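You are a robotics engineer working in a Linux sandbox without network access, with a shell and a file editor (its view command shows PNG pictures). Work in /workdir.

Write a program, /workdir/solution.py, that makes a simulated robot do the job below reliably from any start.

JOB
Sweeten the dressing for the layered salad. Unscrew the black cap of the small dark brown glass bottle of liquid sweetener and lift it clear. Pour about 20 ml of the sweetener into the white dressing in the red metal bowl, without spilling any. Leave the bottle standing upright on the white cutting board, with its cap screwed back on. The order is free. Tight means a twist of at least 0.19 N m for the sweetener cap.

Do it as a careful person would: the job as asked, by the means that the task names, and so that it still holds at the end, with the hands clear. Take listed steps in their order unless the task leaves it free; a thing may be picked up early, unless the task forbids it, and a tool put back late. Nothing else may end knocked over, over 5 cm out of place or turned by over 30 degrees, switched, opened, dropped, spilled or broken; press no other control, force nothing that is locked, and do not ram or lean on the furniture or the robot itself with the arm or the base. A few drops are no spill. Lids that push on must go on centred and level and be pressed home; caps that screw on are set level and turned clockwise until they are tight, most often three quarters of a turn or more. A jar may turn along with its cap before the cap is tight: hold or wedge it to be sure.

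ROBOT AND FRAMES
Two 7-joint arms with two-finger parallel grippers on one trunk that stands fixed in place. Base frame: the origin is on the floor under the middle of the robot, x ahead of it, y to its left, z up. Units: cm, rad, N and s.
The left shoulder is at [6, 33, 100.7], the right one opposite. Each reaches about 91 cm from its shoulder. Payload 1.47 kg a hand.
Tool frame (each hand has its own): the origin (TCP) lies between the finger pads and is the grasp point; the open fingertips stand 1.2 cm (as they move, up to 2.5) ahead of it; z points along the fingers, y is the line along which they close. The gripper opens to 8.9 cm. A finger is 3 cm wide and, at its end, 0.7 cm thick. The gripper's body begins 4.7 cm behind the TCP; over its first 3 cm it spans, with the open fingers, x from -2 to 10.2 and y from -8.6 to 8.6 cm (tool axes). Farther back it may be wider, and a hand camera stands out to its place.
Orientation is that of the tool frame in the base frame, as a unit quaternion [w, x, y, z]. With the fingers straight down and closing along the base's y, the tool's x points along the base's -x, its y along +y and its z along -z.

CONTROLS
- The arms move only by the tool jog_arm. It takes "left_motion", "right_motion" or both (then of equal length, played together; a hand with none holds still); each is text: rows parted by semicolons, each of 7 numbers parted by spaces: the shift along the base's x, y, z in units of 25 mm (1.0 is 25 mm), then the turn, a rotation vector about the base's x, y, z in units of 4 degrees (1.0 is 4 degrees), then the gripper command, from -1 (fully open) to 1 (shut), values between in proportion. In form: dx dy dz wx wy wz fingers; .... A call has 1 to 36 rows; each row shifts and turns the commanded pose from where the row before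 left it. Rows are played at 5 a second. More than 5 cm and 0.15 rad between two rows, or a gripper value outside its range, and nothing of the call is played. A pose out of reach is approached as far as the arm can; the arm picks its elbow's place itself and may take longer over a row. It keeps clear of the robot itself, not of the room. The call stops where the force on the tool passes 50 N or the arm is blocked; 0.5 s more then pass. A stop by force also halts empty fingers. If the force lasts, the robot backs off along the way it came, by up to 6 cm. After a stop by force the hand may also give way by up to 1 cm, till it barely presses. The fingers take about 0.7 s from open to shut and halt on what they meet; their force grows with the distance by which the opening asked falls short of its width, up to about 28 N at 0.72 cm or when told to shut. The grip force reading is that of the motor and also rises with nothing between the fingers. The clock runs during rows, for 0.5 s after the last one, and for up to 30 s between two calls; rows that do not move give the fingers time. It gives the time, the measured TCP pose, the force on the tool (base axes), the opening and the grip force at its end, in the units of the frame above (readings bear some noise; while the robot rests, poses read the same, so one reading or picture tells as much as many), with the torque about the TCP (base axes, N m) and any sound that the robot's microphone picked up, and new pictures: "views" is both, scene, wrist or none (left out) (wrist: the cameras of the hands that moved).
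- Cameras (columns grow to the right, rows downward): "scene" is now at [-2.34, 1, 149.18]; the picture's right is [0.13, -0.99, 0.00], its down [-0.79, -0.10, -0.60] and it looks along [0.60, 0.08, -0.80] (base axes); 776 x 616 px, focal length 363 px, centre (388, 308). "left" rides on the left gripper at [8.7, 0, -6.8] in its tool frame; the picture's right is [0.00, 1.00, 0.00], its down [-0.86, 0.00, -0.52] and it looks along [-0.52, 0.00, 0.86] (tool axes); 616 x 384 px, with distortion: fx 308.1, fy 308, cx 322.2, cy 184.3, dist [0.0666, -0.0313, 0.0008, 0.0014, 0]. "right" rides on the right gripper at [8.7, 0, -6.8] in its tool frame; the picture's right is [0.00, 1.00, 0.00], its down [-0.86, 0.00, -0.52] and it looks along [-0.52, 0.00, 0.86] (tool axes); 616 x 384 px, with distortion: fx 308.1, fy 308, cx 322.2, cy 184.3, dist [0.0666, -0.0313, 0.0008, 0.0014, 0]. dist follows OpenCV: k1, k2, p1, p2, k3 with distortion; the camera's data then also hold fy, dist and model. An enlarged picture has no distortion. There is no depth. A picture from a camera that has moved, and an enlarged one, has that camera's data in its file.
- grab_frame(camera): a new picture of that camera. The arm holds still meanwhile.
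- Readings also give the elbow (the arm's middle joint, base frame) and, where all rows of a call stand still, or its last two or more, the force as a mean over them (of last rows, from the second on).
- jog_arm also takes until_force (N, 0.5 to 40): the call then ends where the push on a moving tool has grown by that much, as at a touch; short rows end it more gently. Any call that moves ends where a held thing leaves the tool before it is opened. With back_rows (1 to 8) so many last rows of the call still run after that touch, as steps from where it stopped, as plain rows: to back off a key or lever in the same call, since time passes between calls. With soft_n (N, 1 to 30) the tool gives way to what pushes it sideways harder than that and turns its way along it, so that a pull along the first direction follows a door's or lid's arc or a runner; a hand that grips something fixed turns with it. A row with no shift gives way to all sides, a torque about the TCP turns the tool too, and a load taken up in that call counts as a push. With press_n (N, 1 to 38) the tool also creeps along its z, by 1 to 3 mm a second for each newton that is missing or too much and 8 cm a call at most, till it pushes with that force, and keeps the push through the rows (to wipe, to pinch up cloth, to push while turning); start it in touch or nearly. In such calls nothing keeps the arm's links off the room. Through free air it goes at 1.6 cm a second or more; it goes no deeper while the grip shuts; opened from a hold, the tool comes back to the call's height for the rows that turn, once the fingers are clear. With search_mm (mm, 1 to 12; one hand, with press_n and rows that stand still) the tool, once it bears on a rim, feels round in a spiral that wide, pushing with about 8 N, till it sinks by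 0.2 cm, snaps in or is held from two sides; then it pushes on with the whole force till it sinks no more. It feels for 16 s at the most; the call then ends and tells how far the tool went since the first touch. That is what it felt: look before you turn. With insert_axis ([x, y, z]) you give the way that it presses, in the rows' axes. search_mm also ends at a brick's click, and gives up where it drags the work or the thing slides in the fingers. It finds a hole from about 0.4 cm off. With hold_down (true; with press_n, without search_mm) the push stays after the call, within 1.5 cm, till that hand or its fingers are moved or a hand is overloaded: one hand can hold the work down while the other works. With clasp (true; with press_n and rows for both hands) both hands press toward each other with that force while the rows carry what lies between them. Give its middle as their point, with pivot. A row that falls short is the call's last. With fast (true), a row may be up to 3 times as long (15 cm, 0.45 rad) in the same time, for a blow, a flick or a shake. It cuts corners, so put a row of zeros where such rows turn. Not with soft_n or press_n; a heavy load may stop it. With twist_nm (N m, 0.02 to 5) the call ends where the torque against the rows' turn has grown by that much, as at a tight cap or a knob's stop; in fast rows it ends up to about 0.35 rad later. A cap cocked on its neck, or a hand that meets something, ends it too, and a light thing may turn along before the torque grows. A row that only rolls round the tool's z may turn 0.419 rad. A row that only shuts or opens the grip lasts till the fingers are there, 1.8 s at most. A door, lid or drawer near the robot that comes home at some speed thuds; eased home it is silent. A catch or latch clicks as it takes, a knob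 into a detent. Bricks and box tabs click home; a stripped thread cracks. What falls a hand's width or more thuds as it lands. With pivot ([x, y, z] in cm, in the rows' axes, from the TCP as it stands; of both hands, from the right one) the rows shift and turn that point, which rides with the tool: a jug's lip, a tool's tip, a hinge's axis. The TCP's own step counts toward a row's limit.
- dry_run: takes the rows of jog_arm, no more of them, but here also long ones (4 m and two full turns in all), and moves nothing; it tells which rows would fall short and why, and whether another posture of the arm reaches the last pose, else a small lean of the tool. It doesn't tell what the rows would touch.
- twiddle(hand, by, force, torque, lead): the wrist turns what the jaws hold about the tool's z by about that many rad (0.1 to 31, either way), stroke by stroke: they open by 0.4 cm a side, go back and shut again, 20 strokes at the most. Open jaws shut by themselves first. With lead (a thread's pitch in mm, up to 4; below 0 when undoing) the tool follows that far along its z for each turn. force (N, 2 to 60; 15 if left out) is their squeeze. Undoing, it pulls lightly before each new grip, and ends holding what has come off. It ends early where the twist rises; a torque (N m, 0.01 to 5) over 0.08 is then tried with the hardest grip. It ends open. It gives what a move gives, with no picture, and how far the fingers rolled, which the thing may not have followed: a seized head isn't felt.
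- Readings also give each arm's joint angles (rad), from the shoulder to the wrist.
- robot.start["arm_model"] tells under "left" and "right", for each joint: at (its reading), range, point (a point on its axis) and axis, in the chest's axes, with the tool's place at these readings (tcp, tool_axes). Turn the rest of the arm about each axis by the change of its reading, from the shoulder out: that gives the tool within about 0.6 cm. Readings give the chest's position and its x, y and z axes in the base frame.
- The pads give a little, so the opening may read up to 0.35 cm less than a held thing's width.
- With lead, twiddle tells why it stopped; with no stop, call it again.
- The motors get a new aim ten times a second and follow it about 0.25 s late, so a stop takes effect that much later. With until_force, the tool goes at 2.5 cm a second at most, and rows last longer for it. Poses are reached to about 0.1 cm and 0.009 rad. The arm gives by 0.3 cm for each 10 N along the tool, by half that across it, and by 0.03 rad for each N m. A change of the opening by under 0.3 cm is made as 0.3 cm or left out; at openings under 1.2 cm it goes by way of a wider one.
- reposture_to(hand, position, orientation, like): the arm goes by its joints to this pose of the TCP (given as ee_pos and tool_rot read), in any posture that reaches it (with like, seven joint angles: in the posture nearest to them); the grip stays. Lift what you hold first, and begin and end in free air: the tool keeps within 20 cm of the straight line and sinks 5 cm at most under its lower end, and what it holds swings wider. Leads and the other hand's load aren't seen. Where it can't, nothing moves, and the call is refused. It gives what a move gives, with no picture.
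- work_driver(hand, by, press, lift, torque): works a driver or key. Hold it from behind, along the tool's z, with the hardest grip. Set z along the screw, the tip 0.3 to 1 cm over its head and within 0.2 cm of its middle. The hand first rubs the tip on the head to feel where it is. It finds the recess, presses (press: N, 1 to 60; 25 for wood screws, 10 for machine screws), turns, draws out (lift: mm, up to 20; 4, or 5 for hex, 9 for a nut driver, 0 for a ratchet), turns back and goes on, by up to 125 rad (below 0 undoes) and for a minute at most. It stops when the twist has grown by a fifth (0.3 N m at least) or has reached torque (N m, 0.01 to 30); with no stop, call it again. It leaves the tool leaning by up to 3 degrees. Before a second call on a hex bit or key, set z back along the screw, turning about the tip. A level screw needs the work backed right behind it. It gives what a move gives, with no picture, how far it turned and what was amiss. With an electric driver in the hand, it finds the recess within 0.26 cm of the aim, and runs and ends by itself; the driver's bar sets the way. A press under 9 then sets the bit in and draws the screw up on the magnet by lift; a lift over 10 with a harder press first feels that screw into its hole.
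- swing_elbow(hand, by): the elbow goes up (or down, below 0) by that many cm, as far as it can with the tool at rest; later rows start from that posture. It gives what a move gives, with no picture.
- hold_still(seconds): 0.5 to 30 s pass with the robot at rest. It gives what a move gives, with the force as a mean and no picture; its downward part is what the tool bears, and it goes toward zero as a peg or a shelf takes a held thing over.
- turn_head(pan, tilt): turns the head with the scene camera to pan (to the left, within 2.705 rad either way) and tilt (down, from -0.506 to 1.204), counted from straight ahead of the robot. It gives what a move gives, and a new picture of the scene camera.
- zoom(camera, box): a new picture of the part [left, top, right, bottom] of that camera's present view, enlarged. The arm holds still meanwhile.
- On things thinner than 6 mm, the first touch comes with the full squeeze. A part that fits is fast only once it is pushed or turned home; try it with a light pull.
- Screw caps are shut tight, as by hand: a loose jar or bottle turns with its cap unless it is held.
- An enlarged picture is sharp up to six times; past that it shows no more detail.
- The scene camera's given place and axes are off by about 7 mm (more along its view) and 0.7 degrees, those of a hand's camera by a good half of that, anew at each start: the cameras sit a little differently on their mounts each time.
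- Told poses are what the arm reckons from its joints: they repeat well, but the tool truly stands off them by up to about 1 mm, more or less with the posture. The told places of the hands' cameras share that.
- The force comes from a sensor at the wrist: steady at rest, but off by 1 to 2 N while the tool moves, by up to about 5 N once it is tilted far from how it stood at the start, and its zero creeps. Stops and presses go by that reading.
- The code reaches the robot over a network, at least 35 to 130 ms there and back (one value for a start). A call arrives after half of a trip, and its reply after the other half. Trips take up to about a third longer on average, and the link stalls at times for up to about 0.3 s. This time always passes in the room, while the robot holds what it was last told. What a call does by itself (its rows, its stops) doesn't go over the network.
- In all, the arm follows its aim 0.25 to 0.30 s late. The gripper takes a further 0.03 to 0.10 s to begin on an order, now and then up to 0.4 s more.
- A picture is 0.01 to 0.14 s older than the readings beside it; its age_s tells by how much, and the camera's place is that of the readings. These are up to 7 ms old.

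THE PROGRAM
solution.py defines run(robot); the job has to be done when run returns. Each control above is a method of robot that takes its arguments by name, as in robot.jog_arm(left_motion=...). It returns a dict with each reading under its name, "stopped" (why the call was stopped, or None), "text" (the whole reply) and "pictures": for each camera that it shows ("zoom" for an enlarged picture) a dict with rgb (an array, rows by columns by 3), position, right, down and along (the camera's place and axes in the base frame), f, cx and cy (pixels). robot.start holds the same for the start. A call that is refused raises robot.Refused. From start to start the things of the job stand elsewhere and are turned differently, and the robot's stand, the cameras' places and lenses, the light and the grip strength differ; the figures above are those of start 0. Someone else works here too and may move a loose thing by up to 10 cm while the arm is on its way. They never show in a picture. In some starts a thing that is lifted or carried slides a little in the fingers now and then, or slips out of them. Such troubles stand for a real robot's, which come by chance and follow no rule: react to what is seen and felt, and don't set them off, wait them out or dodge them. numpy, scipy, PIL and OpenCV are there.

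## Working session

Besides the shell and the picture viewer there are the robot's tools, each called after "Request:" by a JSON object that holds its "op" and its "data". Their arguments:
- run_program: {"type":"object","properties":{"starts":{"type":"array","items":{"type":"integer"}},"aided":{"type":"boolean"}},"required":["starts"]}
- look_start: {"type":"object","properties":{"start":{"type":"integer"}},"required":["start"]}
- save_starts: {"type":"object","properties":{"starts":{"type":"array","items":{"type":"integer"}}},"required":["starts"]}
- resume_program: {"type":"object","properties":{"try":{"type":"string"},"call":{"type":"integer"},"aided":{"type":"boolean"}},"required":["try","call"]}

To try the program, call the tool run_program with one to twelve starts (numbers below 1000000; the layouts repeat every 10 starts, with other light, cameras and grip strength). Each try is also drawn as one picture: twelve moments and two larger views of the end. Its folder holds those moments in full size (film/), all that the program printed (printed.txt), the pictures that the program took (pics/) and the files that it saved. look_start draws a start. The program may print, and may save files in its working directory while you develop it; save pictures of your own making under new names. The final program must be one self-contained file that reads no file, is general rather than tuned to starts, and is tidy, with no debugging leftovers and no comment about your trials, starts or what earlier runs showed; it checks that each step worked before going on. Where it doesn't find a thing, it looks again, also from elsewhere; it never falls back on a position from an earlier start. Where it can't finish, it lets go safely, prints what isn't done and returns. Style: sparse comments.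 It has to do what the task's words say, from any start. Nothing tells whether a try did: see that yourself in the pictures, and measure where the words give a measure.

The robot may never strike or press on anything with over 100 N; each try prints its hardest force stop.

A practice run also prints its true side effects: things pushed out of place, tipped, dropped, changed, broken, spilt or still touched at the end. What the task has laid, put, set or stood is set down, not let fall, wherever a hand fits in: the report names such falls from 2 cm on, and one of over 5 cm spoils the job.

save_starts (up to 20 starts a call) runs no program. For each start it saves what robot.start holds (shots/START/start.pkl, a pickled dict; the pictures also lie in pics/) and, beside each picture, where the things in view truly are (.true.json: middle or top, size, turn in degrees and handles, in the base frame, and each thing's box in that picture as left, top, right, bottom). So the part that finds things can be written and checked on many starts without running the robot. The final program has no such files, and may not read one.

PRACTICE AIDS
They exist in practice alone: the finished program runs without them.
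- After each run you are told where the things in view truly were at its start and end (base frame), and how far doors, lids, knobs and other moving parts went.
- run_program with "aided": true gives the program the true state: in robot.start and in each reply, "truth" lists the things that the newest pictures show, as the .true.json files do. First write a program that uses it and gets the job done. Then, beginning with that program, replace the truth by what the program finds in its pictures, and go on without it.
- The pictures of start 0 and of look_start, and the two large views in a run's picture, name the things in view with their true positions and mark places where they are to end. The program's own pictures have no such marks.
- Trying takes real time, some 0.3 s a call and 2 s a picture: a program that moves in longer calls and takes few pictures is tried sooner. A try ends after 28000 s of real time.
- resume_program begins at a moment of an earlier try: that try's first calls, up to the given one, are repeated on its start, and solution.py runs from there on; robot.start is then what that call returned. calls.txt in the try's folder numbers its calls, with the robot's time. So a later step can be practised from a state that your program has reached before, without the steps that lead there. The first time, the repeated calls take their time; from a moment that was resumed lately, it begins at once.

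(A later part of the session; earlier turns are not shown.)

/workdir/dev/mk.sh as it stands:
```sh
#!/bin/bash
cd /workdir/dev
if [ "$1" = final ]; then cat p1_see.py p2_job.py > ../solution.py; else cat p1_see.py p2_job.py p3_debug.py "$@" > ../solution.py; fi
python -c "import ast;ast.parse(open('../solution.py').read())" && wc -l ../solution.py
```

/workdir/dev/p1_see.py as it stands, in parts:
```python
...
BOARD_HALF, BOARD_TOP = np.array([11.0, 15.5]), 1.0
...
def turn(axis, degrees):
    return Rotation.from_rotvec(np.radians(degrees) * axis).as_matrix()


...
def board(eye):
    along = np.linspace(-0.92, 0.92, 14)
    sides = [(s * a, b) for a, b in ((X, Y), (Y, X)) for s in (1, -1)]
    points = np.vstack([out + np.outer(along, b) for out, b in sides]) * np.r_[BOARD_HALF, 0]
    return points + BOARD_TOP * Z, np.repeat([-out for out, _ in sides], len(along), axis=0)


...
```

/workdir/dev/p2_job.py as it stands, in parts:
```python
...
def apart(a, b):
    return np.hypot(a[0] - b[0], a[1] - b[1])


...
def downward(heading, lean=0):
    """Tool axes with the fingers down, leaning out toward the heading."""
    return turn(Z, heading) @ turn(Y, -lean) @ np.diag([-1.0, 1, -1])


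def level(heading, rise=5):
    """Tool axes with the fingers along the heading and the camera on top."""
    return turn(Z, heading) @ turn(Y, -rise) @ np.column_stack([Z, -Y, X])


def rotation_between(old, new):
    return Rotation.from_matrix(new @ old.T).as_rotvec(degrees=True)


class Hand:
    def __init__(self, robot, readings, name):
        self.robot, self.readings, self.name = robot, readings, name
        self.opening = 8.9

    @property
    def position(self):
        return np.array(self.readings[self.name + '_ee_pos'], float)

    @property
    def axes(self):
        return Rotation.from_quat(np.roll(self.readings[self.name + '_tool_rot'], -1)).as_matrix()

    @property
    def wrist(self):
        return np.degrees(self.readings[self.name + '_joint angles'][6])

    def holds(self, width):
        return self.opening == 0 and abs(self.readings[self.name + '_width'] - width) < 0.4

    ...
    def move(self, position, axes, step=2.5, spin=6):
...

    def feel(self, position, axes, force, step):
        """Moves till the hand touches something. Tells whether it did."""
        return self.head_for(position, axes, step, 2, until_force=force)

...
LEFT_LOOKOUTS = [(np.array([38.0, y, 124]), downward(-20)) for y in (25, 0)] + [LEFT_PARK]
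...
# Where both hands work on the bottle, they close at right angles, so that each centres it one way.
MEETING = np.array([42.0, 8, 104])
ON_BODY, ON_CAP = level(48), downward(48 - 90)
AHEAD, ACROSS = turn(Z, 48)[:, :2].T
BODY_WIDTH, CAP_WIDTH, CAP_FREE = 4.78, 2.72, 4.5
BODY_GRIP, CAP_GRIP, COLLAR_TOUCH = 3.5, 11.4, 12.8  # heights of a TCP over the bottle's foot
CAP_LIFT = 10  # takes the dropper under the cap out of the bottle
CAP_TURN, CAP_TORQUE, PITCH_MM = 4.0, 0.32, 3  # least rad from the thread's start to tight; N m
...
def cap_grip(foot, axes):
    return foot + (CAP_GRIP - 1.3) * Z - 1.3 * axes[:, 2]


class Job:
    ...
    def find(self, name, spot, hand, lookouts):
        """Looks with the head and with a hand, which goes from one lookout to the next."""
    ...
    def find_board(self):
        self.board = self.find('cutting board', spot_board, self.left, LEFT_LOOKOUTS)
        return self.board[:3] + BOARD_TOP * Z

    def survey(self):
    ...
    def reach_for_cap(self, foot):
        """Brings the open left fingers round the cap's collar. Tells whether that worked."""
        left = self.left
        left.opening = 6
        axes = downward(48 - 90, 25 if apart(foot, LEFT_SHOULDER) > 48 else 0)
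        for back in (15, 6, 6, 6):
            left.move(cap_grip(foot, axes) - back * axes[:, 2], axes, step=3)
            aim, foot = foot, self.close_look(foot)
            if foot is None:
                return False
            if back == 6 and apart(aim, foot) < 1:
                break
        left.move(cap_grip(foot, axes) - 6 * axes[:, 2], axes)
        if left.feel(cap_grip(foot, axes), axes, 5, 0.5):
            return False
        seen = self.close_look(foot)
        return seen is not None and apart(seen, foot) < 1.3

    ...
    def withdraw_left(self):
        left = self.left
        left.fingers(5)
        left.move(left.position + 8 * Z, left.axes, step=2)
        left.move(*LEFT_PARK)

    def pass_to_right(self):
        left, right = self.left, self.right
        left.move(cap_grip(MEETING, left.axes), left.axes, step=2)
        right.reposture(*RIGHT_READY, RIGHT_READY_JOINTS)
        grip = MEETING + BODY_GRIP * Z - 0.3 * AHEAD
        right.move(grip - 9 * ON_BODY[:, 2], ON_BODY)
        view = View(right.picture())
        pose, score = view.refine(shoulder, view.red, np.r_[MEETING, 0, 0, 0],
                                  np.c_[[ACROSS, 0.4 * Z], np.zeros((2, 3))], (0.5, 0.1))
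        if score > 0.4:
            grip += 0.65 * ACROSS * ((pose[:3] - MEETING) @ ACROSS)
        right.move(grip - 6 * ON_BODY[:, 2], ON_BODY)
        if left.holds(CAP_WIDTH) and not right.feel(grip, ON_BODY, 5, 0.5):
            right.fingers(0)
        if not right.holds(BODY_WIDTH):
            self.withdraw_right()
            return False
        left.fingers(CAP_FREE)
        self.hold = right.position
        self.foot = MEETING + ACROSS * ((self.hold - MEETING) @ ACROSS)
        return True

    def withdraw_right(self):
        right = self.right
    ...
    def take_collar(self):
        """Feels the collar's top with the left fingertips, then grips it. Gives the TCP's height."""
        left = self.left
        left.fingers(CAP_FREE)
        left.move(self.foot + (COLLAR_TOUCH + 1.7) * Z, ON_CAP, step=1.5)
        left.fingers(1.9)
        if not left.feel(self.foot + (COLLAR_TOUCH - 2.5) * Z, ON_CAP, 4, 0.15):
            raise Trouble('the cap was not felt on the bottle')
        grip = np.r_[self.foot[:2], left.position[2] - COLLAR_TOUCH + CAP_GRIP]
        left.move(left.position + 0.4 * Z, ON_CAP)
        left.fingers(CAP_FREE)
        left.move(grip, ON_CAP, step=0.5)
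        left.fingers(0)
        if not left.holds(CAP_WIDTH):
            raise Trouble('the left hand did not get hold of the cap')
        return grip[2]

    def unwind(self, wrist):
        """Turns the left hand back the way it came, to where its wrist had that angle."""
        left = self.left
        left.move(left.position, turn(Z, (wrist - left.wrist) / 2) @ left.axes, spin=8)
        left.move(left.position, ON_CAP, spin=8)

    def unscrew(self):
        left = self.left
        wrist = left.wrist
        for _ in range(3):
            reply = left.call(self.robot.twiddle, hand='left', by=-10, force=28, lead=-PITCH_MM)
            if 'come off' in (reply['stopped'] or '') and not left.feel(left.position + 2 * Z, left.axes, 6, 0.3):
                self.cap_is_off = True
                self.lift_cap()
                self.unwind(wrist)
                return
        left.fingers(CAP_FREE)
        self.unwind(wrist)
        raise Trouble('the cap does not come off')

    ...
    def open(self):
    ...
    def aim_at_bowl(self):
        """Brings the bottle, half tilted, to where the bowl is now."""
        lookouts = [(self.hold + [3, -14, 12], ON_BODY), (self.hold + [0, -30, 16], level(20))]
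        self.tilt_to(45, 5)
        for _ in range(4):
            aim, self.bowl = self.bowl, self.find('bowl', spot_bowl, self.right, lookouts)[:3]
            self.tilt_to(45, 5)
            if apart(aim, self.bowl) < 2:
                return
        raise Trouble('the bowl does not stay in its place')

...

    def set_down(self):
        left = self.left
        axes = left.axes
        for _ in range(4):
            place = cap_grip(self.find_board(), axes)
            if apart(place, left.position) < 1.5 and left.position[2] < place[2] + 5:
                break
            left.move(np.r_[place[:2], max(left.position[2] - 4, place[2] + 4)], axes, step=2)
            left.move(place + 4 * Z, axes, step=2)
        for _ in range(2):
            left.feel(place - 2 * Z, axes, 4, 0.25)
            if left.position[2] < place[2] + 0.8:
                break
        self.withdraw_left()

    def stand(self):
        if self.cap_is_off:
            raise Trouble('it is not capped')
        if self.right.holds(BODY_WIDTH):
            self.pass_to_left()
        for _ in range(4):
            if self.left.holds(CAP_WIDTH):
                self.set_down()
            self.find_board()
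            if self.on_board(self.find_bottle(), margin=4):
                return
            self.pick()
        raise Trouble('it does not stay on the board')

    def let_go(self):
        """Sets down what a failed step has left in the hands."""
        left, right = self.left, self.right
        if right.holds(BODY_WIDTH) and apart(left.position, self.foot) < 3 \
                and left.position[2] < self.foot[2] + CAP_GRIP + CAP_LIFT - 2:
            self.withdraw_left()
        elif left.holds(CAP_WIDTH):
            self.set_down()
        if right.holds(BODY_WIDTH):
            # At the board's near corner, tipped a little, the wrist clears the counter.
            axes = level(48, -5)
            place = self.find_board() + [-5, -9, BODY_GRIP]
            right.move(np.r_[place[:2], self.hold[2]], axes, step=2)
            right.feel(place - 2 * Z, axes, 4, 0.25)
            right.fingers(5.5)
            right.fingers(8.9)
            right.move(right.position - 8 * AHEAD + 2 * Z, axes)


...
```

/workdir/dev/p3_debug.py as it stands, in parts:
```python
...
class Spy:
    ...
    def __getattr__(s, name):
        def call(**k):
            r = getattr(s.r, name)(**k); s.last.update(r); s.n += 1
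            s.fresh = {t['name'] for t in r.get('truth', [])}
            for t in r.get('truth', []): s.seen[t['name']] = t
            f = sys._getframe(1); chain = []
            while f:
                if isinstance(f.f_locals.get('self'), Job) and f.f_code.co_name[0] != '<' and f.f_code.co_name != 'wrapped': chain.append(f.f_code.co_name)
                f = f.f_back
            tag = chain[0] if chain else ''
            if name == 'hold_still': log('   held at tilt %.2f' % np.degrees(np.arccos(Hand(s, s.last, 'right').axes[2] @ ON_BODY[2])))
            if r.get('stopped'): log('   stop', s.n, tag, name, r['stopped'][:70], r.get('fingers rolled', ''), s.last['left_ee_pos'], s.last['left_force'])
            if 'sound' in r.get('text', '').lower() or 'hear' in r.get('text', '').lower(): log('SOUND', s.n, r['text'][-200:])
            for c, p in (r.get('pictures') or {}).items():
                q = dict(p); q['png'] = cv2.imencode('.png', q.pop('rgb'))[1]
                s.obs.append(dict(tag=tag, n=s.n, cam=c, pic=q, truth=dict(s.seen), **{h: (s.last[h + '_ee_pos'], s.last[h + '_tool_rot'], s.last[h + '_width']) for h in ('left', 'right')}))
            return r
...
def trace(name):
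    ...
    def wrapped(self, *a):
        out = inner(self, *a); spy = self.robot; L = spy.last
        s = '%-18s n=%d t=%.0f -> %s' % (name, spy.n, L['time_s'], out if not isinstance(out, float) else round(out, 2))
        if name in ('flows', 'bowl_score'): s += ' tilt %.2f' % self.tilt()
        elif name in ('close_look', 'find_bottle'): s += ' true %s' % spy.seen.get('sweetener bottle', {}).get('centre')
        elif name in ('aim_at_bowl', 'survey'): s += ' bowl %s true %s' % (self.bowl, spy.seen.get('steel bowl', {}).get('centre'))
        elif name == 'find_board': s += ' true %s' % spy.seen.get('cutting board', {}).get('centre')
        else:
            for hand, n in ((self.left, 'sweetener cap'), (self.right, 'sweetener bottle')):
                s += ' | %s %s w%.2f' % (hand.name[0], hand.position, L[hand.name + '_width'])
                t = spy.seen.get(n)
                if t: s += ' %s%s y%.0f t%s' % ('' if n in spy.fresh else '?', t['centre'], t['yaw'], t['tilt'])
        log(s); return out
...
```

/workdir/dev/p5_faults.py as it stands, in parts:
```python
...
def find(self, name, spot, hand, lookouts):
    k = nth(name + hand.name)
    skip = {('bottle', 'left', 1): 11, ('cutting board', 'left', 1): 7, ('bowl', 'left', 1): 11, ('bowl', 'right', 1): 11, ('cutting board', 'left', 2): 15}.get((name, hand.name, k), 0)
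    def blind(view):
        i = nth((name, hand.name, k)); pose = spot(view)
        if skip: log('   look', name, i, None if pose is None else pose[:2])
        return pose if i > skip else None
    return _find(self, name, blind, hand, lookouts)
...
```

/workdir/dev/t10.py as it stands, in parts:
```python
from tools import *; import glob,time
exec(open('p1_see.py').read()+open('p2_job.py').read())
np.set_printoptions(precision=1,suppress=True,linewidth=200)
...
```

```bash
cd /workdir/runs; ls 021_start8 023_start8 020_start28; cat 021_start8/log.txt | cut -c1-220 | grep -v -E "^(flows|bowl_score)" ; echo; cat 023_start8/printed.txt | head -40; cat ../dev/x1.py
```

```text
020_start28:
calls.txt
film
film.png
log.txt
obs.pkl
pics
printed.txt
scale_a.png
scale_b.png
solution.py

021_start8:
calls.txt
film
film.png
log.txt
obs.pkl
pics
printed.txt
solution.py

023_start8:
calls.txt
film
film.png
printed.txt
solution.py
   look cutting board 1 [45.81 28.64]
   look cutting board 2 [45.99 28.75]
   look cutting board 3 [45.66 28.41]
   look cutting board 4 [46.25 29.34]
   look cutting board 5 [45.79 28.42]
   look cutting board 6 [45.9  28.52]
   look cutting board 7 [45.65 28.36]
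   look cutting board 8 [46.49 28.92]
find_board         n=11 t=20 -> [46.49 28.92 92.4 ] true [46.1, 28.4, 91.9]
   look bowl 1 [ 45.44 -18.64]
   look bowl 2 [ 45.6  -18.57]
   look bowl 3 [ 45.32 -18.68]
   look bowl 4 None
   look bowl 5 [ 45.41 -18.67]
   look bowl 6 [ 45.57 -18.6 ]
   look bowl 7 [ 45.34 -18.65]
   look bowl 8 None
   look bowl 9 [ 45.43 -18.64]
   look bowl 10 [ 45.54 -18.65]
   look bowl 11 [ 45.33 -18.64]
   look bowl 12 [ 45.59 -18.53]
survey             n=25 t=42 -> None bowl [ 45.59 -18.53  91.4 ] true [45.6, -19.1, 95.8]
   look bottle 1 [52.18  3.2 ]
   look bottle 2 [52.3   3.16]
   look bottle 3 [52.05  3.24]
   look bottle 4 [52.61  3.28]
   look bottle 5 [52.18  3.21]
   look bottle 6 [52.29  3.18]
   look bottle 7 [52.05  3.24]
   look bottle 8 None
   look bottle 9 [52.18  3.21]
   look bottle 10 [52.29  3.16]
   look bottle 11 [52.04  3.24]
   look bottle 12 [52.6   3.28]
find_bottle        n=39 t=67 -> [52.6   3.28 91.9 ] true [53.0, 3.0, 96.5]
close_look         n=41 t=70 -> [53.39  3.02 91.4 ] true [53.0, 3.0, 96.5]
close_look         n=43 t=73 -> [53.28  3.07 91.4 ] true [53.0, 3.0, 96.5]
reach_for_cap      n=45 t=78 -> False | l [ 52.89   3.49 102.62] w6.00 [53.0, 3.0, 99.1] y0 t0 | r [ 29.02 -41.97 121.01] w8.88 [53.0, 3.0, 96.5] y0 t0
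find_bottle        n=49 t=88 -> [52.18  3.22 91.9 ] true [53.0, 3.0, 96.5]
close_look         n=51 t=92 -> [53.4   3.02 91.4 ] true [53.0, 3.0, 96.5]
close_look         n=53 t=94 -> [53.32  3.05 91.4 ] true [53.0, 3.0, 96.5]
close_look         n=56 t=98 -> [53.15  3.16 91.4 ] true [53.0, 3.0, 96.5]
reach_for_cap      n=56 t=98 -> True | l [ 52.97   3.43 102.69] w6.00 [53.0, 3.0, 99.1] y0 t0 | r [ 29.02 -41.97 121.01] w8.88 [53.0, 3.0, 96.5] y0 t0
pick               n=58 t=102 -> None | l [ 52.95   3.39 105.73] w2.76 [53.2, 3.2, 102.1] y0 t2 | r [ 29.02 -41.97 121.01] w8.88 [53.2, 3.1, 99.5] y0 t2
pass_to_right      n=68 t=125 -> False | l [ 41.61   8.39 115.19] w2.76 [41.9, 8.2, 111.6] y0 t2 | r [ 37.96 -13.92 116.07] w8.84 [41.8, 8.1, 109.0] y0 t2
pass_to_right      n=76 t=138 -> True | l [ 41.62   8.38 115.3 ] w4.48 [41.9, 8.2, 111.7] y0 t2 | r [ 41.68   7.88 107.5 ] w4.76 [41.9, 8.1, 109.1] y0 t2
   stop 80 take_collar jog_arm stopped in row 14 (left hand): the force on the tool changed by as muc  [41.89, 8.1, 116.91] [-0.2, -0.1, 0.1]
take_collar        n=84 t=153 -> 115.51 | l [ 41.83   8.11 115.5 ] w2.76 [41.9, 8.1, 111.6] y0 t1 | r [ 41.67   7.85 107.37] w4.76 [41.9, 8.1, 108.9] y0 t1
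   stop 85 unscrew twiddle it has come off its thread and is still held -5.428 [41.83, 7.98, 116.33] [-0.3, 0.2, -0.3]
unscrew            n=89 t=186 -> None | l [ 41.93   8.12 125.54] w2.76 [41.9, 8.1, 121.6] y2 t1 | r [ 41.68   7.85 107.37] w4.76 [41.8, 8.0, 108.9] y-1 t1
held_bottle        n=90 t=186 -> [ 41.45   7.56 104.17  -0.03   0.03   0.  ] | l [ 41.93   8.12 125.54] w2.76 [42.0, 8.2, 121.6] y2 t1 | r [ 41.68   7.85 107.37] w4.76 [41.8, 8.0, 108.9] y-1 t1
   look bowl 1 [ 45.31 -18.77]
   look bowl 2 [ 45.46 -18.85]
   look bowl 3 [ 45.18 -18.81]
   look bowl 4 None
   look bowl 5 [ 45.42 -18.61]
   look bowl 6 [ 45.5  -18.62]
   look bowl 7 [ 45.29 -18.64]
   look bowl 8 None
   look bowl 9 [ 45.4  -18.67]
   look bowl 10 [ 45.53 -18.72]
   look bowl 11 [ 45.31 -18.68]
   look bowl 12 None
held_bottle        n=112 t=224 -> [ 41.44   7.52 104.17  -0.04   0.03   0.  ] | l [ 41.92   8.13 125.54] w2.76 [41.9, 8.2, 121.6] y2 t1 | r [ 41.68   7.82 107.48] w4.76 [41.9, 8.0, 109.1] y-1 t1
undo_slide         n=114 t=228 -> None | l [ 41.92   8.12 125.54] w2.76 [41.9, 8.1, 121.6] y2 t1 | r [ 41.62   7.97 107.58] w4.76 [41.8, 8.1, 109.2] y-1 t1
   stop 116 seat_cap jog_arm stopped in row 36 (left hand): the force on the tool changed by as muc  [41.89, 8.11, 116.9] [-0.1, -0.5, -0.3]
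   stop 117 seat_cap jog_arm stopped in row 3 (left hand): it sank and bears again, or is held from  [41.52, 7.97, 115.82] [0.2, 0.2, 1.0]
   stop 121 take_collar jog_arm stopped in row 14 (left hand): the force on the tool changed by as muc  [41.87, 8.05, 116.94] [-0.4, -0.4, 0.9]
take_collar        n=125 t=262 -> 115.54 | l [ 41.77   8.07 115.59] w2.76 [41.8, 8.1, 111.6] y1 t1 | r [ 41.7    7.98 107.13] w4.76 [41.8, 8.1, 108.7] y-2 t1
seat_cap           n=125 t=262 -> True | l [ 41.77   8.07 115.59] w2.76 [41.8, 8.1, 111.6] y1 t1 | r [ 41.7    7.98 107.13] w4.76 [41.8, 8.1, 108.7] y-2 t1
   stop 126 tighten twiddle the twist at the wrist rose to the torque asked for 4.398 [41.78, 8.06, 115.24] [-0.3, 0.1, -0.1]
   stop 131 tighten twiddle the twist at the wrist rose to the torque asked for 0.017 [41.87, 8.05, 115.29] [0.2, 0.4, -0.2]
tighten            n=135 t=335 -> True | l [ 41.83   8.12 115.3 ] w2.72 [41.8, 8.1, 111.3] y90 t1 | r [ 41.64   7.94 107.12] w4.72 [41.8, 8.1, 108.7] y-4 t1
   stop 136 unscrew twiddle it has come off its thread and is still held -5.428 [41.77, 8.02, 116.18] [0.2, 0.2, -0.3]
   look cutting board 1 [46.   28.99]
   look cutting board 2 [46.26 29.09]
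   look cutting board 3 [45.79 28.37]
   look cutting board 4 None
   look cutting board 5 [45.89 29.02]
   look cutting board 6 [45.99 28.93]
   look cutting board 7 [45.67 28.59]
   look cutting board 8 [46.32 28.76]
   look cutting board 9 [45.88 28.98]
   look cutting board 10 [46.1  29.05]
   look cutting board 11 [45.77 28.53]
   look cutting board 12 None
   look cutting board 13 [45.95 28.98]
   look cutting board 14 [46.18 29.01]
   look cutting board 15 [45.68 28.56]
   look cutting board 16 [45.53 28.59]
find_board         n=160 t=404 -> [45.53 28.59 92.4 ] true [46.1, 28.4, 91.9]
find_board         n=163 t=411 -> [45.99 29.01 92.4 ] true [46.1, 28.4, 91.9]
set_down           n=167 t=424 -> None | l [ 29.05  41.95 120.98] w5.04 [38.1, 29.2, 93.8] y-13 t90 | r [ 41.63   7.95 107.13] w4.72 [41.8, 8.1, 108.7] y-4 t1
find_board         n=168 t=425 -> [45.92 28.99 92.4 ] true [46.1, 28.4, 91.9]
   stop 171 let_go jog_arm stopped in row 12 (right hand): the force on the tool changed by as mu  [29.09, 41.96, 120.96] [0.1, 0.1, 0.3]

[-0.614, 0.901, 2.105, 1.543, -0.836, 2.0, -2.587]
352.3 [ 41.79   8.05 116.13] [-1.45, 0.173, 2.185, 1.58, -0.14, 1.663, 2.276] [ -0.   0. -49.] 
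354.4 [ 41.76   8.08 118.17] [-1.44, 0.133, 2.154, 1.492, -0.108, 1.723, 2.248] [ -0.   0. -49.] 
356.8 [ 41.91   8.06 125.55] [-1.597, -0.187, 1.984, 1.059, 0.19, 2.002, 2.021] [ -0.   0. -49.] 
360.9 [ 41.94   7.99 125.56] [-1.761, -0.138, 2.238, 1.063, 0.112, 1.99, -0.23] [ -0.  -0. 179.] 
366.1 [ 41.94   8.08 125.6 ] [-2.149, -0.096, 2.707, 1.07, 0.038, 1.983, -3.058] [ 0. -0. 14.] 
367.0 [ 41.93   8.05 125.57] [-2.145, -0.096, 2.705, 1.07, 0.038, 1.983, -3.075] [ 0. -0. 13.] 
Traceback (most recent call last):
  File "solution.py", line 701, in run
    job.unscrew()
    ~~~~~~~~~~~^^
  File "solution.py", line 452, in unscrew
    self.unwind(wrist)
    ~~~~~~~~~~~^^^^^^^
  File "solution.py", line 442, in unwind
    left.move(left.position, ON_CAP, spin=8)
    ~~~~~~~~~^^^^^^^^^^^^^^^^^^^^^^^^^^^^^^^
  File "solution.py", line 262, in move
    raise Trouble(f'the {self.name} hand does not reach {np.round(position)}')
<run_path>.Trouble: the left hand does not reach [ 42.   8. 126.]

def run(robot):
    job=Job(robot); h=job.left; h.opening=0; job.right.opening=0; L=h.readings
    call=h.call
    def c(control,**k):
        r=call(control,**k); print(r['time_s'],h.position,L['left_joint angles'],np.round(rotation_between(ON_CAP,h.axes)),r['text'][:150].split('time_s')[0].strip()); return r
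    h.call=c
    print(L['left_joint angles'])
    job.foot=np.array([41.9,8.1,104.1])
    job.unscrew()
```

```bash
cd /workdir/runs; cut -c1-170 020_start28/calls.txt | grep -v -E "zoom|grab_frame" | head -150
```

```text
1 2.8 s jog_arm
2 4.0 s turn_head
3 7.2 s jog_arm
4 8.0 s jog_arm
5 10.0 s jog_arm
6 12.0 s jog_arm
7 13.0 s jog_arm
8 14.6 s jog_arm
9 18.0 s jog_arm
10 22.0 s jog_arm
11 23.4 s jog_arm
12 25.7 s jog_arm
13 27.5 s jog_arm
14 29.1 s jog_arm
15 30.6 s turn_head
17 32.8 s jog_arm
18 34.6 s jog_arm
19 38.5 s jog_arm
20 42.7 s jog_arm
21 44.3 s jog_arm
22 46.7 s jog_arm
23 48.5 s jog_arm
24 50.1 s jog_arm
25 51.0 s jog_arm
26 54.1 s jog_arm
27 55.6 s turn_head
28 57.3 s turn_head
29 58.5 s turn_head
30 62.6 s jog_arm
32 64.3 s jog_arm
34 66.2 s jog_arm
35 69.4 s jog_arm
37 71.8 s jog_arm
38 73.2 s jog_arm
39 75.4 s jog_arm
40 80.3 s reposture_to
41 82.8 s jog_arm
43 83.9 s jog_arm
44 87.1 s jog_arm
45 89.1 s jog_arm
46 91.3 s jog_arm
47 93.0 s jog_arm
48 94.7 s jog_arm
49 96.7 s jog_arm
50 100.0 s jog_arm
51 100.8 s jog_arm
52 102.6 s jog_arm
53 104.0 s jog_arm
54 106.1 s jog_arm
55 123.4 s twiddle
56 125.4 s jog_arm
57 127.7 s jog_arm
58 131.9 s jog_arm
59 138.7 s jog_arm
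61 143.2 s jog_arm
62 144.9 s jog_arm
63 147.8 s jog_arm
64 150.2 s jog_arm
65 151.2 s turn_head
66 152.2 s jog_arm
67 153.8 s jog_arm
68 155.1 s jog_arm
72 156.4 s jog_arm
76 157.9 s jog_arm
80 159.4 s jog_arm
84 160.8 s jog_arm
88 162.2 s jog_arm
92 163.4 s jog_arm
96 164.7 s jog_arm
100 166.1 s jog_arm
104 167.4 s jog_arm
108 168.7 s jog_arm
112 169.8 s jog_arm
116 171.2 s jog_arm
120 172.3 s jog_arm
124 173.4 s jog_arm
128 174.5 s jog_arm
132 175.6 s jog_arm
136 176.8 s jog_arm
140 177.9 s jog_arm
144 179.1 s jog_arm
148 180.2 s jog_arm
152 181.3 s jog_arm
156 182.4 s jog_arm
162 185.7 s jog_arm
163 187.1 s jog_arm
164 192.7 s hold_still
165 195.1 s jog_arm
166 197.7 s jog_arm
167 200.5 s jog_arm
168 202.1 s jog_arm
169 203.9 s jog_arm
171 206.6 s jog_arm
172 207.4 s jog_arm
173 208.2 s jog_arm
174 216.1 s jog_arm
175 217.6 s jog_arm
176 219.4 s jog_arm
177 220.4 s jog_arm
178 222.5 s jog_arm
179 225.8 s jog_arm
180 226.6 s jog_arm
181 228.4 s jog_arm
182 229.8 s jog_arm
183 231.9 s jog_arm
184 266.9 s twiddle
185 269.1 s jog_arm
186 271.9 s jog_arm
187 272.7 s jog_arm
188 274.7 s jog_arm
189 295.2 s twiddle
190 297.8 s jog_arm
191 301.0 s jog_arm
192 301.8 s jog_arm
193 303.6 s jog_arm
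194 305.2 s jog_arm
195 306.0 s jog_arm
196 308.0 s jog_arm
197 309.4 s jog_arm
198 312.1 s jog_arm
199 313.2 s turn_head
200 316.6 s jog_arm
201 317.6 s jog_arm
202 318.7 s turn_head
203 323.4 s jog_arm
204 325.4 s jog_arm
205 327.2 s jog_arm
206 329.8 s jog_arm
207 331.0 s turn_head
208 332.8 s turn_head
209 334.2 s turn_head
210 339.0 s reposture_to
211 343.2 s jog_arm
212 344.0 s jog_arm
213 345.8 s jog_arm
214 347.8 s jog_arm
215 348.8 s jog_arm
216 350.4 s jog_arm
217 356.6 s jog_arm
218 360.6 s jog_arm
219 362.0 s jog_arm
220 364.3 s jog_arm
221 366.1 s jog_arm
222 367.7 s jog_arm
223 369.2 s turn_head
225 371.0 s jog_arm
```

```bash
cd /workdir/dev; cp p2_job.py p2_job_v1.py.bak; python - <<'E'
s=open('p2_job.py').read()
def rep(a,b,n=1):
    global s
    assert s.count(a)==n,(a,s.count(a))
    s=s.replace(a,b)
rep('''    @property
    def wrist(self):
        return np.degrees(self.readings[self.name + '_joint angles'][6])

''','')
rep('''    def feel(self, position, axes, force, step):''','''    def swivel(self, axes):
        """Turns about the vertical, by the way that ends nearer the middle of the wrist's range."""
        position, yaw = self.position, rotation_between(self.axes, axes)[2]
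        wrist = np.degrees(self.readings[self.name + '_joint angles'][6])
        yaw -= 360 * round((wrist + yaw) / 360)
        self.move(position, turn(Z, yaw / 2) @ self.axes, spin=8)
        self.move(position, axes, spin=8)

    def feel(self, position, axes, force, step):''')
rep('''MEETING = np.array([42.0, 8, 104])
ON_BODY, ON_CAP = level(48), downward(48 - 90)
AHEAD, ACROSS = turn(Z, 48)[:, :2].T
''','''MEETING, HEADING = np.array([42.0, 8, 104]), 48
ON_BODY, ON_CAP = level(HEADING), downward(HEADING + 90)
AHEAD, ACROSS = turn(Z, HEADING)[:, :2].T
''')
rep('''BODY_GRIP, CAP_GRIP, COLLAR_TOUCH = 3.5, 11.4, 12.8  # heights of a TCP over the bottle's foot
''','''BODY_GRIP, CAP_GRIP, COLLAR_TOUCH, OVER_CAP = 3.5, 11.4, 12.8, 14.5  # TCP over the bottle's foot
''')
rep("axes = downward(48 - 90, 25 if","axes = downward(HEADING - 90, 25 if")
rep('''        self.foot = MEETING + ACROSS * ((self.hold - MEETING) @ ACROSS)
''','''        self.foot = MEETING + ACROSS * ((self.hold - MEETING) @ ACROSS)
        left.move(self.foot + OVER_CAP * Z, downward(HEADING - 90), step=1.5)
        left.swivel(ON_CAP)
''')
rep("self.foot + (COLLAR_TOUCH + 1.7) * Z","self.foot + OVER_CAP * Z")
rep('''    def unwind(self, wrist):
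        """Turns the left hand back the way it came, to where its wrist had that angle."""
        left = self.left
        left.move(left.position, turn(Z, (wrist - left.wrist) / 2) @ left.axes, spin=8)
        left.move(left.position, ON_CAP, spin=8)

''','')
rep("        wrist = left.wrist\n","")
rep("self.unwind(wrist)","left.swivel(ON_CAP)",3)
rep('''        left = self.left
        wrist, rolled = left.wrist, 0
''','''        left, rolled = self.left, 0
''')
rep("lookouts = [(self.hold + [3, -14, 12], ON_BODY), (self.hold + [0, -30, 16], level(20))]","lookouts = [(self.hold + [0, -30, 16], level(20)), (self.hold + [3, -14, 12], ON_BODY)]")
rep('''        self.board = self.find('cutting board', spot_board, self.left, LEFT_LOOKOUTS)
        return self.board[:3] + BOARD_TOP * Z
''','''        self.board = self.find('cutting board', spot_board, self.left, LEFT_LOOKOUTS)
''')
a=s.index("    def set_down(self):"); b=s.index("    def stand(self):")
s=s[:a]+'''    def hover_over_board(self):
        """Brings the left hand's load over the board. Gives the TCP's place for setting it down."""
        left, axes = self.left, self.left.axes
        place = cap_grip(self.board[:3] + BOARD_TOP * Z, axes)
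        left.move(np.r_[place[:2], max(left.position[2] - 4, place[2] + 4)], axes, step=2)
        left.move(place + 4 * Z, axes, step=2)
        return place

    def carry_to_board(self):
        for _ in range(4):
            self.find_board()
            if apart(self.board, self.left.position) < 1.5 and self.left.position[2] < MEETING[2] + 6:
                return
            self.hover_over_board()

    def set_down(self):
        left = self.left
        place = self.hover_over_board()
        for _ in range(2):
            left.feel(place - 2 * Z, left.axes, 4, 0.25)
            if left.position[2] < place[2] + 0.8:
                break
        self.withdraw_left()

'''+s[b:]
rep('''            if self.left.holds(CAP_WIDTH):
                self.set_down()
            self.find_board()''','''            if self.left.holds(CAP_WIDTH):
                self.carry_to_board()
                self.set_down()
            self.find_board()''')
rep("axes = level(48, -5)","axes = level(HEADING, -5)")
rep("place = self.find_board() + [-5, -9, BODY_GRIP]","place = self.board[:3] + [-5, -9, BOARD_TOP + BODY_GRIP]")
open('p2_job.py','w').write(s)
E
grep -n "find_board\|48" p2_job.py
```

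```text
133:MEETING, HEADING = np.array([42.0, 8, 104]), 48
181:    def find_board(self):
187:        self.find_board()
207:        axes = downward(HEADING - 90, 25 if apart(foot, LEFT_SHOULDER) > 48 else 0)
485:            self.find_board()
508:            self.find_board()
```

View /workdir/runs/020_start28/film.png

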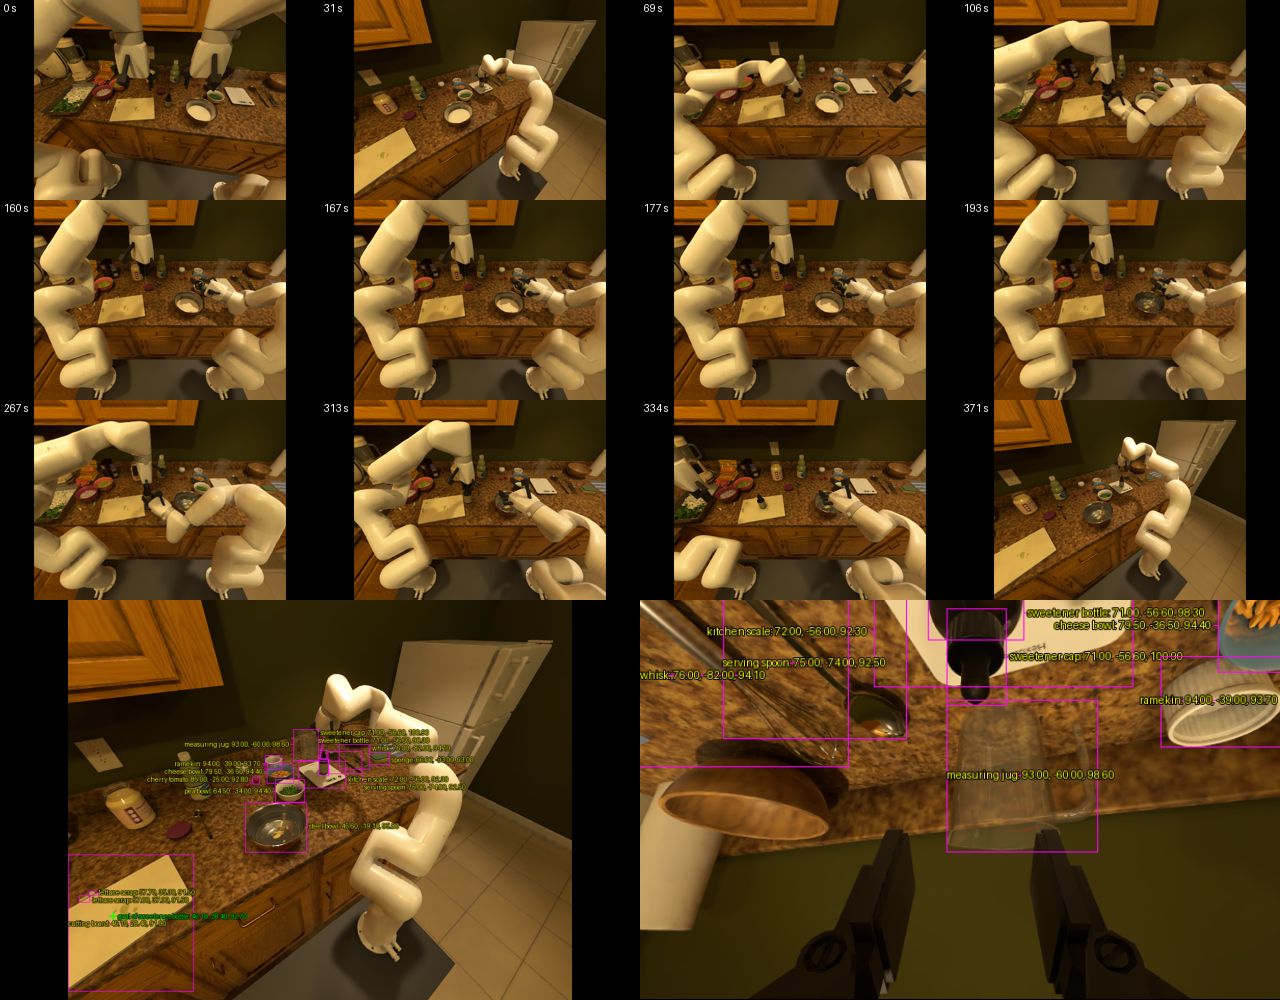

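```bash
cd /workdir/runs; for d in 018_* 019_* 020_*; do echo -n "$d: "; grep -E "^(bowl_score|flows)" $d/log.txt | tail -6 | awk '{printf "%s=%s ", substr($1,1,1), $5}'; grep -E "^tilt_till" $d/log.txt | awk '{print "onset", $5}'; done; sed -n 478,520p ../dev/p2_job.py
```

```text
018_start20: b=0.7770305 f=False b=0.7813525 b=0.7761941 f=True f=True onset 80.54
018_start21: b=0.89403456 f=False b=0.89761114 b=0.896615 f=True f=True onset 85.13
019_start22: b=0.8314758 f=True f=False b=0.83190995 f=True f=True onset 85.84
019_start23: f=False b=0.75479144 f=False b=0.7499478 f=True f=True onset 81.21
019_start24: f=False b=0.8371516 f=False b=0.83616036 f=True f=True onset 85.37
019_start25: f=False b=0.7505119 f=False b=0.7537122 f=True f=True onset 83.6
019_start26: f=False b=0.72948813 f=False b=0.7336126 f=True f=True onset 86.06
019_start27: f=False b=0.8148523 f=False b=0.85776734 f=True f=True onset 86.72
020_start10: f=False b=0.90011793 f=False b=0.9292838 f=True f=True onset 81.2
020_start11: f=False b=0.96716696 f=False b=0.96651715 f=True f=True onset 84.75
020_start13: f=False b=0.8423273 f=False b=0.8858616 f=True f=True onset 81.66
020_start16: f=False b=0.8026204 f=False b=0.79990053 f=True f=True onset 85.78
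020_start18: f=False b=0.57499766 f=False b=0.5714825 f=True f=True onset 84.63
020_start19: f=False b=0.92728156 f=False b=0.9208748 f=True f=True onset 82.09
020_start28: f=False b=0.65260965 f=False b=0.6534955 f=True f=True onset 81.62
020_start29: f=False b=0.89836425 f=False b=0.8957588 f=True f=True onset 81.21
        place = cap_grip(self.board[:3] + BOARD_TOP * Z, axes)
        left.move(np.r_[place[:2], max(left.position[2] - 4, place[2] + 4)], axes, step=2)
        left.move(place + 4 * Z, axes, step=2)
        return place

    def carry_to_board(self):
        for _ in range(4):
            self.find_board()
            if apart(self.board, self.left.position) < 1.5 and self.left.position[2] < MEETING[2] + 6:
                return
            self.hover_over_board()

    def set_down(self):
        left = self.left
        place = self.hover_over_board()
        for _ in range(2):
            left.feel(place - 2 * Z, left.axes, 4, 0.25)
            if left.position[2] < place[2] + 0.8:
                break
        self.withdraw_left()

    def stand(self):
        if self.cap_is_off:
            raise Trouble('it is not capped')
        if self.right.holds(BODY_WIDTH):
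            self.pass_to_left()
        for _ in range(4):
            if self.left.holds(CAP_WIDTH):
                self.carry_to_board()
                self.set_down()
            self.find_board()
            if self.on_board(self.find_bottle(), margin=4):
                return
            self.pick()
        raise Trouble('it does not stay on the board')

    def let_go(self):
        """Sets down what a failed step has left in the hands."""
        left, right = self.left, self.right
        if right.holds(BODY_WIDTH) and apart(left.position, self.foot) < 3 \
                and left.position[2] < self.foot[2] + CAP_GRIP + CAP_LIFT - 2:
            self.withdraw_left()
        elif left.holds(CAP_WIDTH):
```

```bash
cd /workdir/dev; python - <<'E'
s=open('p2_job.py').read()
a=s.index("    def carry_to_board(self):"); b=s.index("    def set_down(self):")
s=s[:a]+'''    def carry_to_board(self):
        self.find_board()
        for _ in range(4):
            aim = self.hover_over_board()
            self.find_board()
            if apart(aim, self.board) < 2:
                return

'''+s[b:]
open('p2_job.py','w').write(s)
s=open('p3_debug.py').read()
s=s.replace("s += ' true %s' % spy.seen.get('cutting board', {}).get('centre')","s += ' %s true %s' % (self.board[:3], spy.seen.get('cutting board', {}).get('centre'))")
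s=s.replace("s += ' | %s %s w%.2f' % (hand.name[0], hand.position, L[hand.name + '_width'])","s += ' | %s %s w%.2f j7=%.2f' % (hand.name[0], hand.position, L[hand.name + '_width'], L[hand.name + '_joint angles'][6])")
s=s.replace("s.last['left_ee_pos'], s.last['left_force'])","s.last['left_ee_pos'], s.last['left_force'], s.last['left_joint angles'])")
open('p3_debug.py','w').write(s)
s=open('p5_faults.py').read()
s=s.replace("('bottle', 'left', 1): 11, ('cutting board', 'left', 1): 7, ('bowl', 'left', 1): 11, ('bowl', 'right', 1): 11, ('cutting board', 'left', 2): 15","('bowl', 'right', 1): 4, ('cutting board', 'left', 2): 4")
open('p5_faults.py','w').write(s)
E
./mk.sh p5_faults.py
```

```text
782 ../solution.py
```

Request:
{"op": "run_program", "data": {"starts": [8,4], "aided": true}}

```text
start 8: the program ran to its end; ended at 530 s after 302 calls; force stops 0; side effects: none; picture: runs/024_start8/film.png
truly, at the start (base frame, cm): sweetener bottle middle [53.0, 3.0, 96.5], turned 0.0 degrees; steel bowl middle [45.6, -19.1, 95.8], turned -92.0 degrees; cutting board middle [46.1, 28.4, 91.9], turned 12.0 degrees; sweetener cap middle [53.0, 3.0, 99.1], turned 0.0 degrees
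truly, at the end (base frame, cm): sweetener bottle middle [44.8, 28.8, 97.5], turned -161.0 degrees; steel bowl middle [45.6, -19.1, 95.8], turned -92.0 degrees; cutting board middle [46.1, 28.4, 91.9], turned 12.0 degrees; sweetener cap middle [44.8, 28.8, 100.1], turned 23.0 degrees; lettuce scrap middle [43.5, 42.0, 92.5], turned 25.0 degrees; lettuce scrap middle [50.2, 42.0, 92.5], turned 110.0 degrees; lettuce scrap middle [50.0, 51.5, 91.5], turned 20.0 degrees; lettuce scrap middle [44.9, 59.6, 91.5], turned 50.0 degrees; pea bowl middle [64.5, -34.0, 94.4], turned 0.0 degrees; lettuce scrap middle [57.0, 37.0, 91.5], turned 100.0 degrees; onion bowl middle [56.9, 57.7, 94.7], turned 0.0 degrees; lettuce scrap middle [57.7, 35.3, 91.5], turned 30.0 degrees; spoon middle [68.5, 2.5, 92.3], turned 4.0 degrees; measure drawer middle [53.0, -2.5, 75.4], slid to 0.0 (shut 0.0, open 38.0)
truly, parts that move: measure drawer slides from 0 (shut) to 380 (open) mm: 0 at the start, 0 to 0 on the way, 0 at the end; towel drawer slides from 0 (shut) to 380 (open) mm: 0 at the start, 0 to 0 on the way, 0 at the end; timer dial turns from 0 (shut) to 355 (open) degrees: 0 at the start, 0 to 0 on the way, 0 at the end; cutlery drawer slides from 0 (shut) to 380 (open) mm: 0 at the start, 0 to 0 on the way, 0 at the end; salt spout turns from 0 (shut) to 55 (open) degrees: 0 at the start, 0 to 0 on the way, 0 at the end

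start 4: the program ran to its end; ended at 540 s after 295 calls; force stops 0; side effects: none; picture: runs/024_start4/film.png
truly, at the start (base frame, cm): sweetener bottle middle [58.0, 3.0, 96.5], turned 0.0 degrees; steel bowl middle [68.2, -11.9, 95.8], turned 90.0 degrees; cutting board middle [51.1, 28.4, 91.9], turned 12.0 degrees; sweetener cap middle [58.0, 3.0, 99.1], turned 0.0 degrees
truly, at the end (base frame, cm): sweetener bottle middle [50.5, 27.7, 97.5], turned -161.0 degrees; steel bowl middle [68.2, -11.9, 95.8], turned 90.0 degrees; cutting board middle [51.1, 28.4, 91.9], turned 12.0 degrees; sweetener cap middle [50.5, 27.7, 100.1], turned 23.0 degrees; lettuce scrap middle [48.5, 42.0, 92.5], turned 25.0 degrees; lettuce scrap middle [55.2, 42.0, 92.5], turned 110.0 degrees; lettuce scrap middle [49.9, 59.6, 91.5], turned 50.0 degrees; lettuce scrap middle [55.0, 51.5, 91.5], turned 20.0 degrees; pea bowl middle [69.5, -34.0, 94.4], turned 0.0 degrees; lettuce scrap middle [62.0, 37.0, 91.5], turned 100.0 degrees
truly, parts that move: measure drawer slides from 0 (shut) to 380 (open) mm: 0 at the start, 0 to 0 on the way, 0 at the end; timer dial turns from 0 (shut) to 355 (open) degrees: 0 at the start, 0 to 0 on the way, 0 at the end; salt spout turns from 0 (shut) to 55 (open) degrees: 0 at the start, 0 to 0 on the way, 0 at the end; cutlery drawer slides from 0 (shut) to 380 (open) mm: 0 at the start, 0 to 0 on the way, 0 at the end
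```

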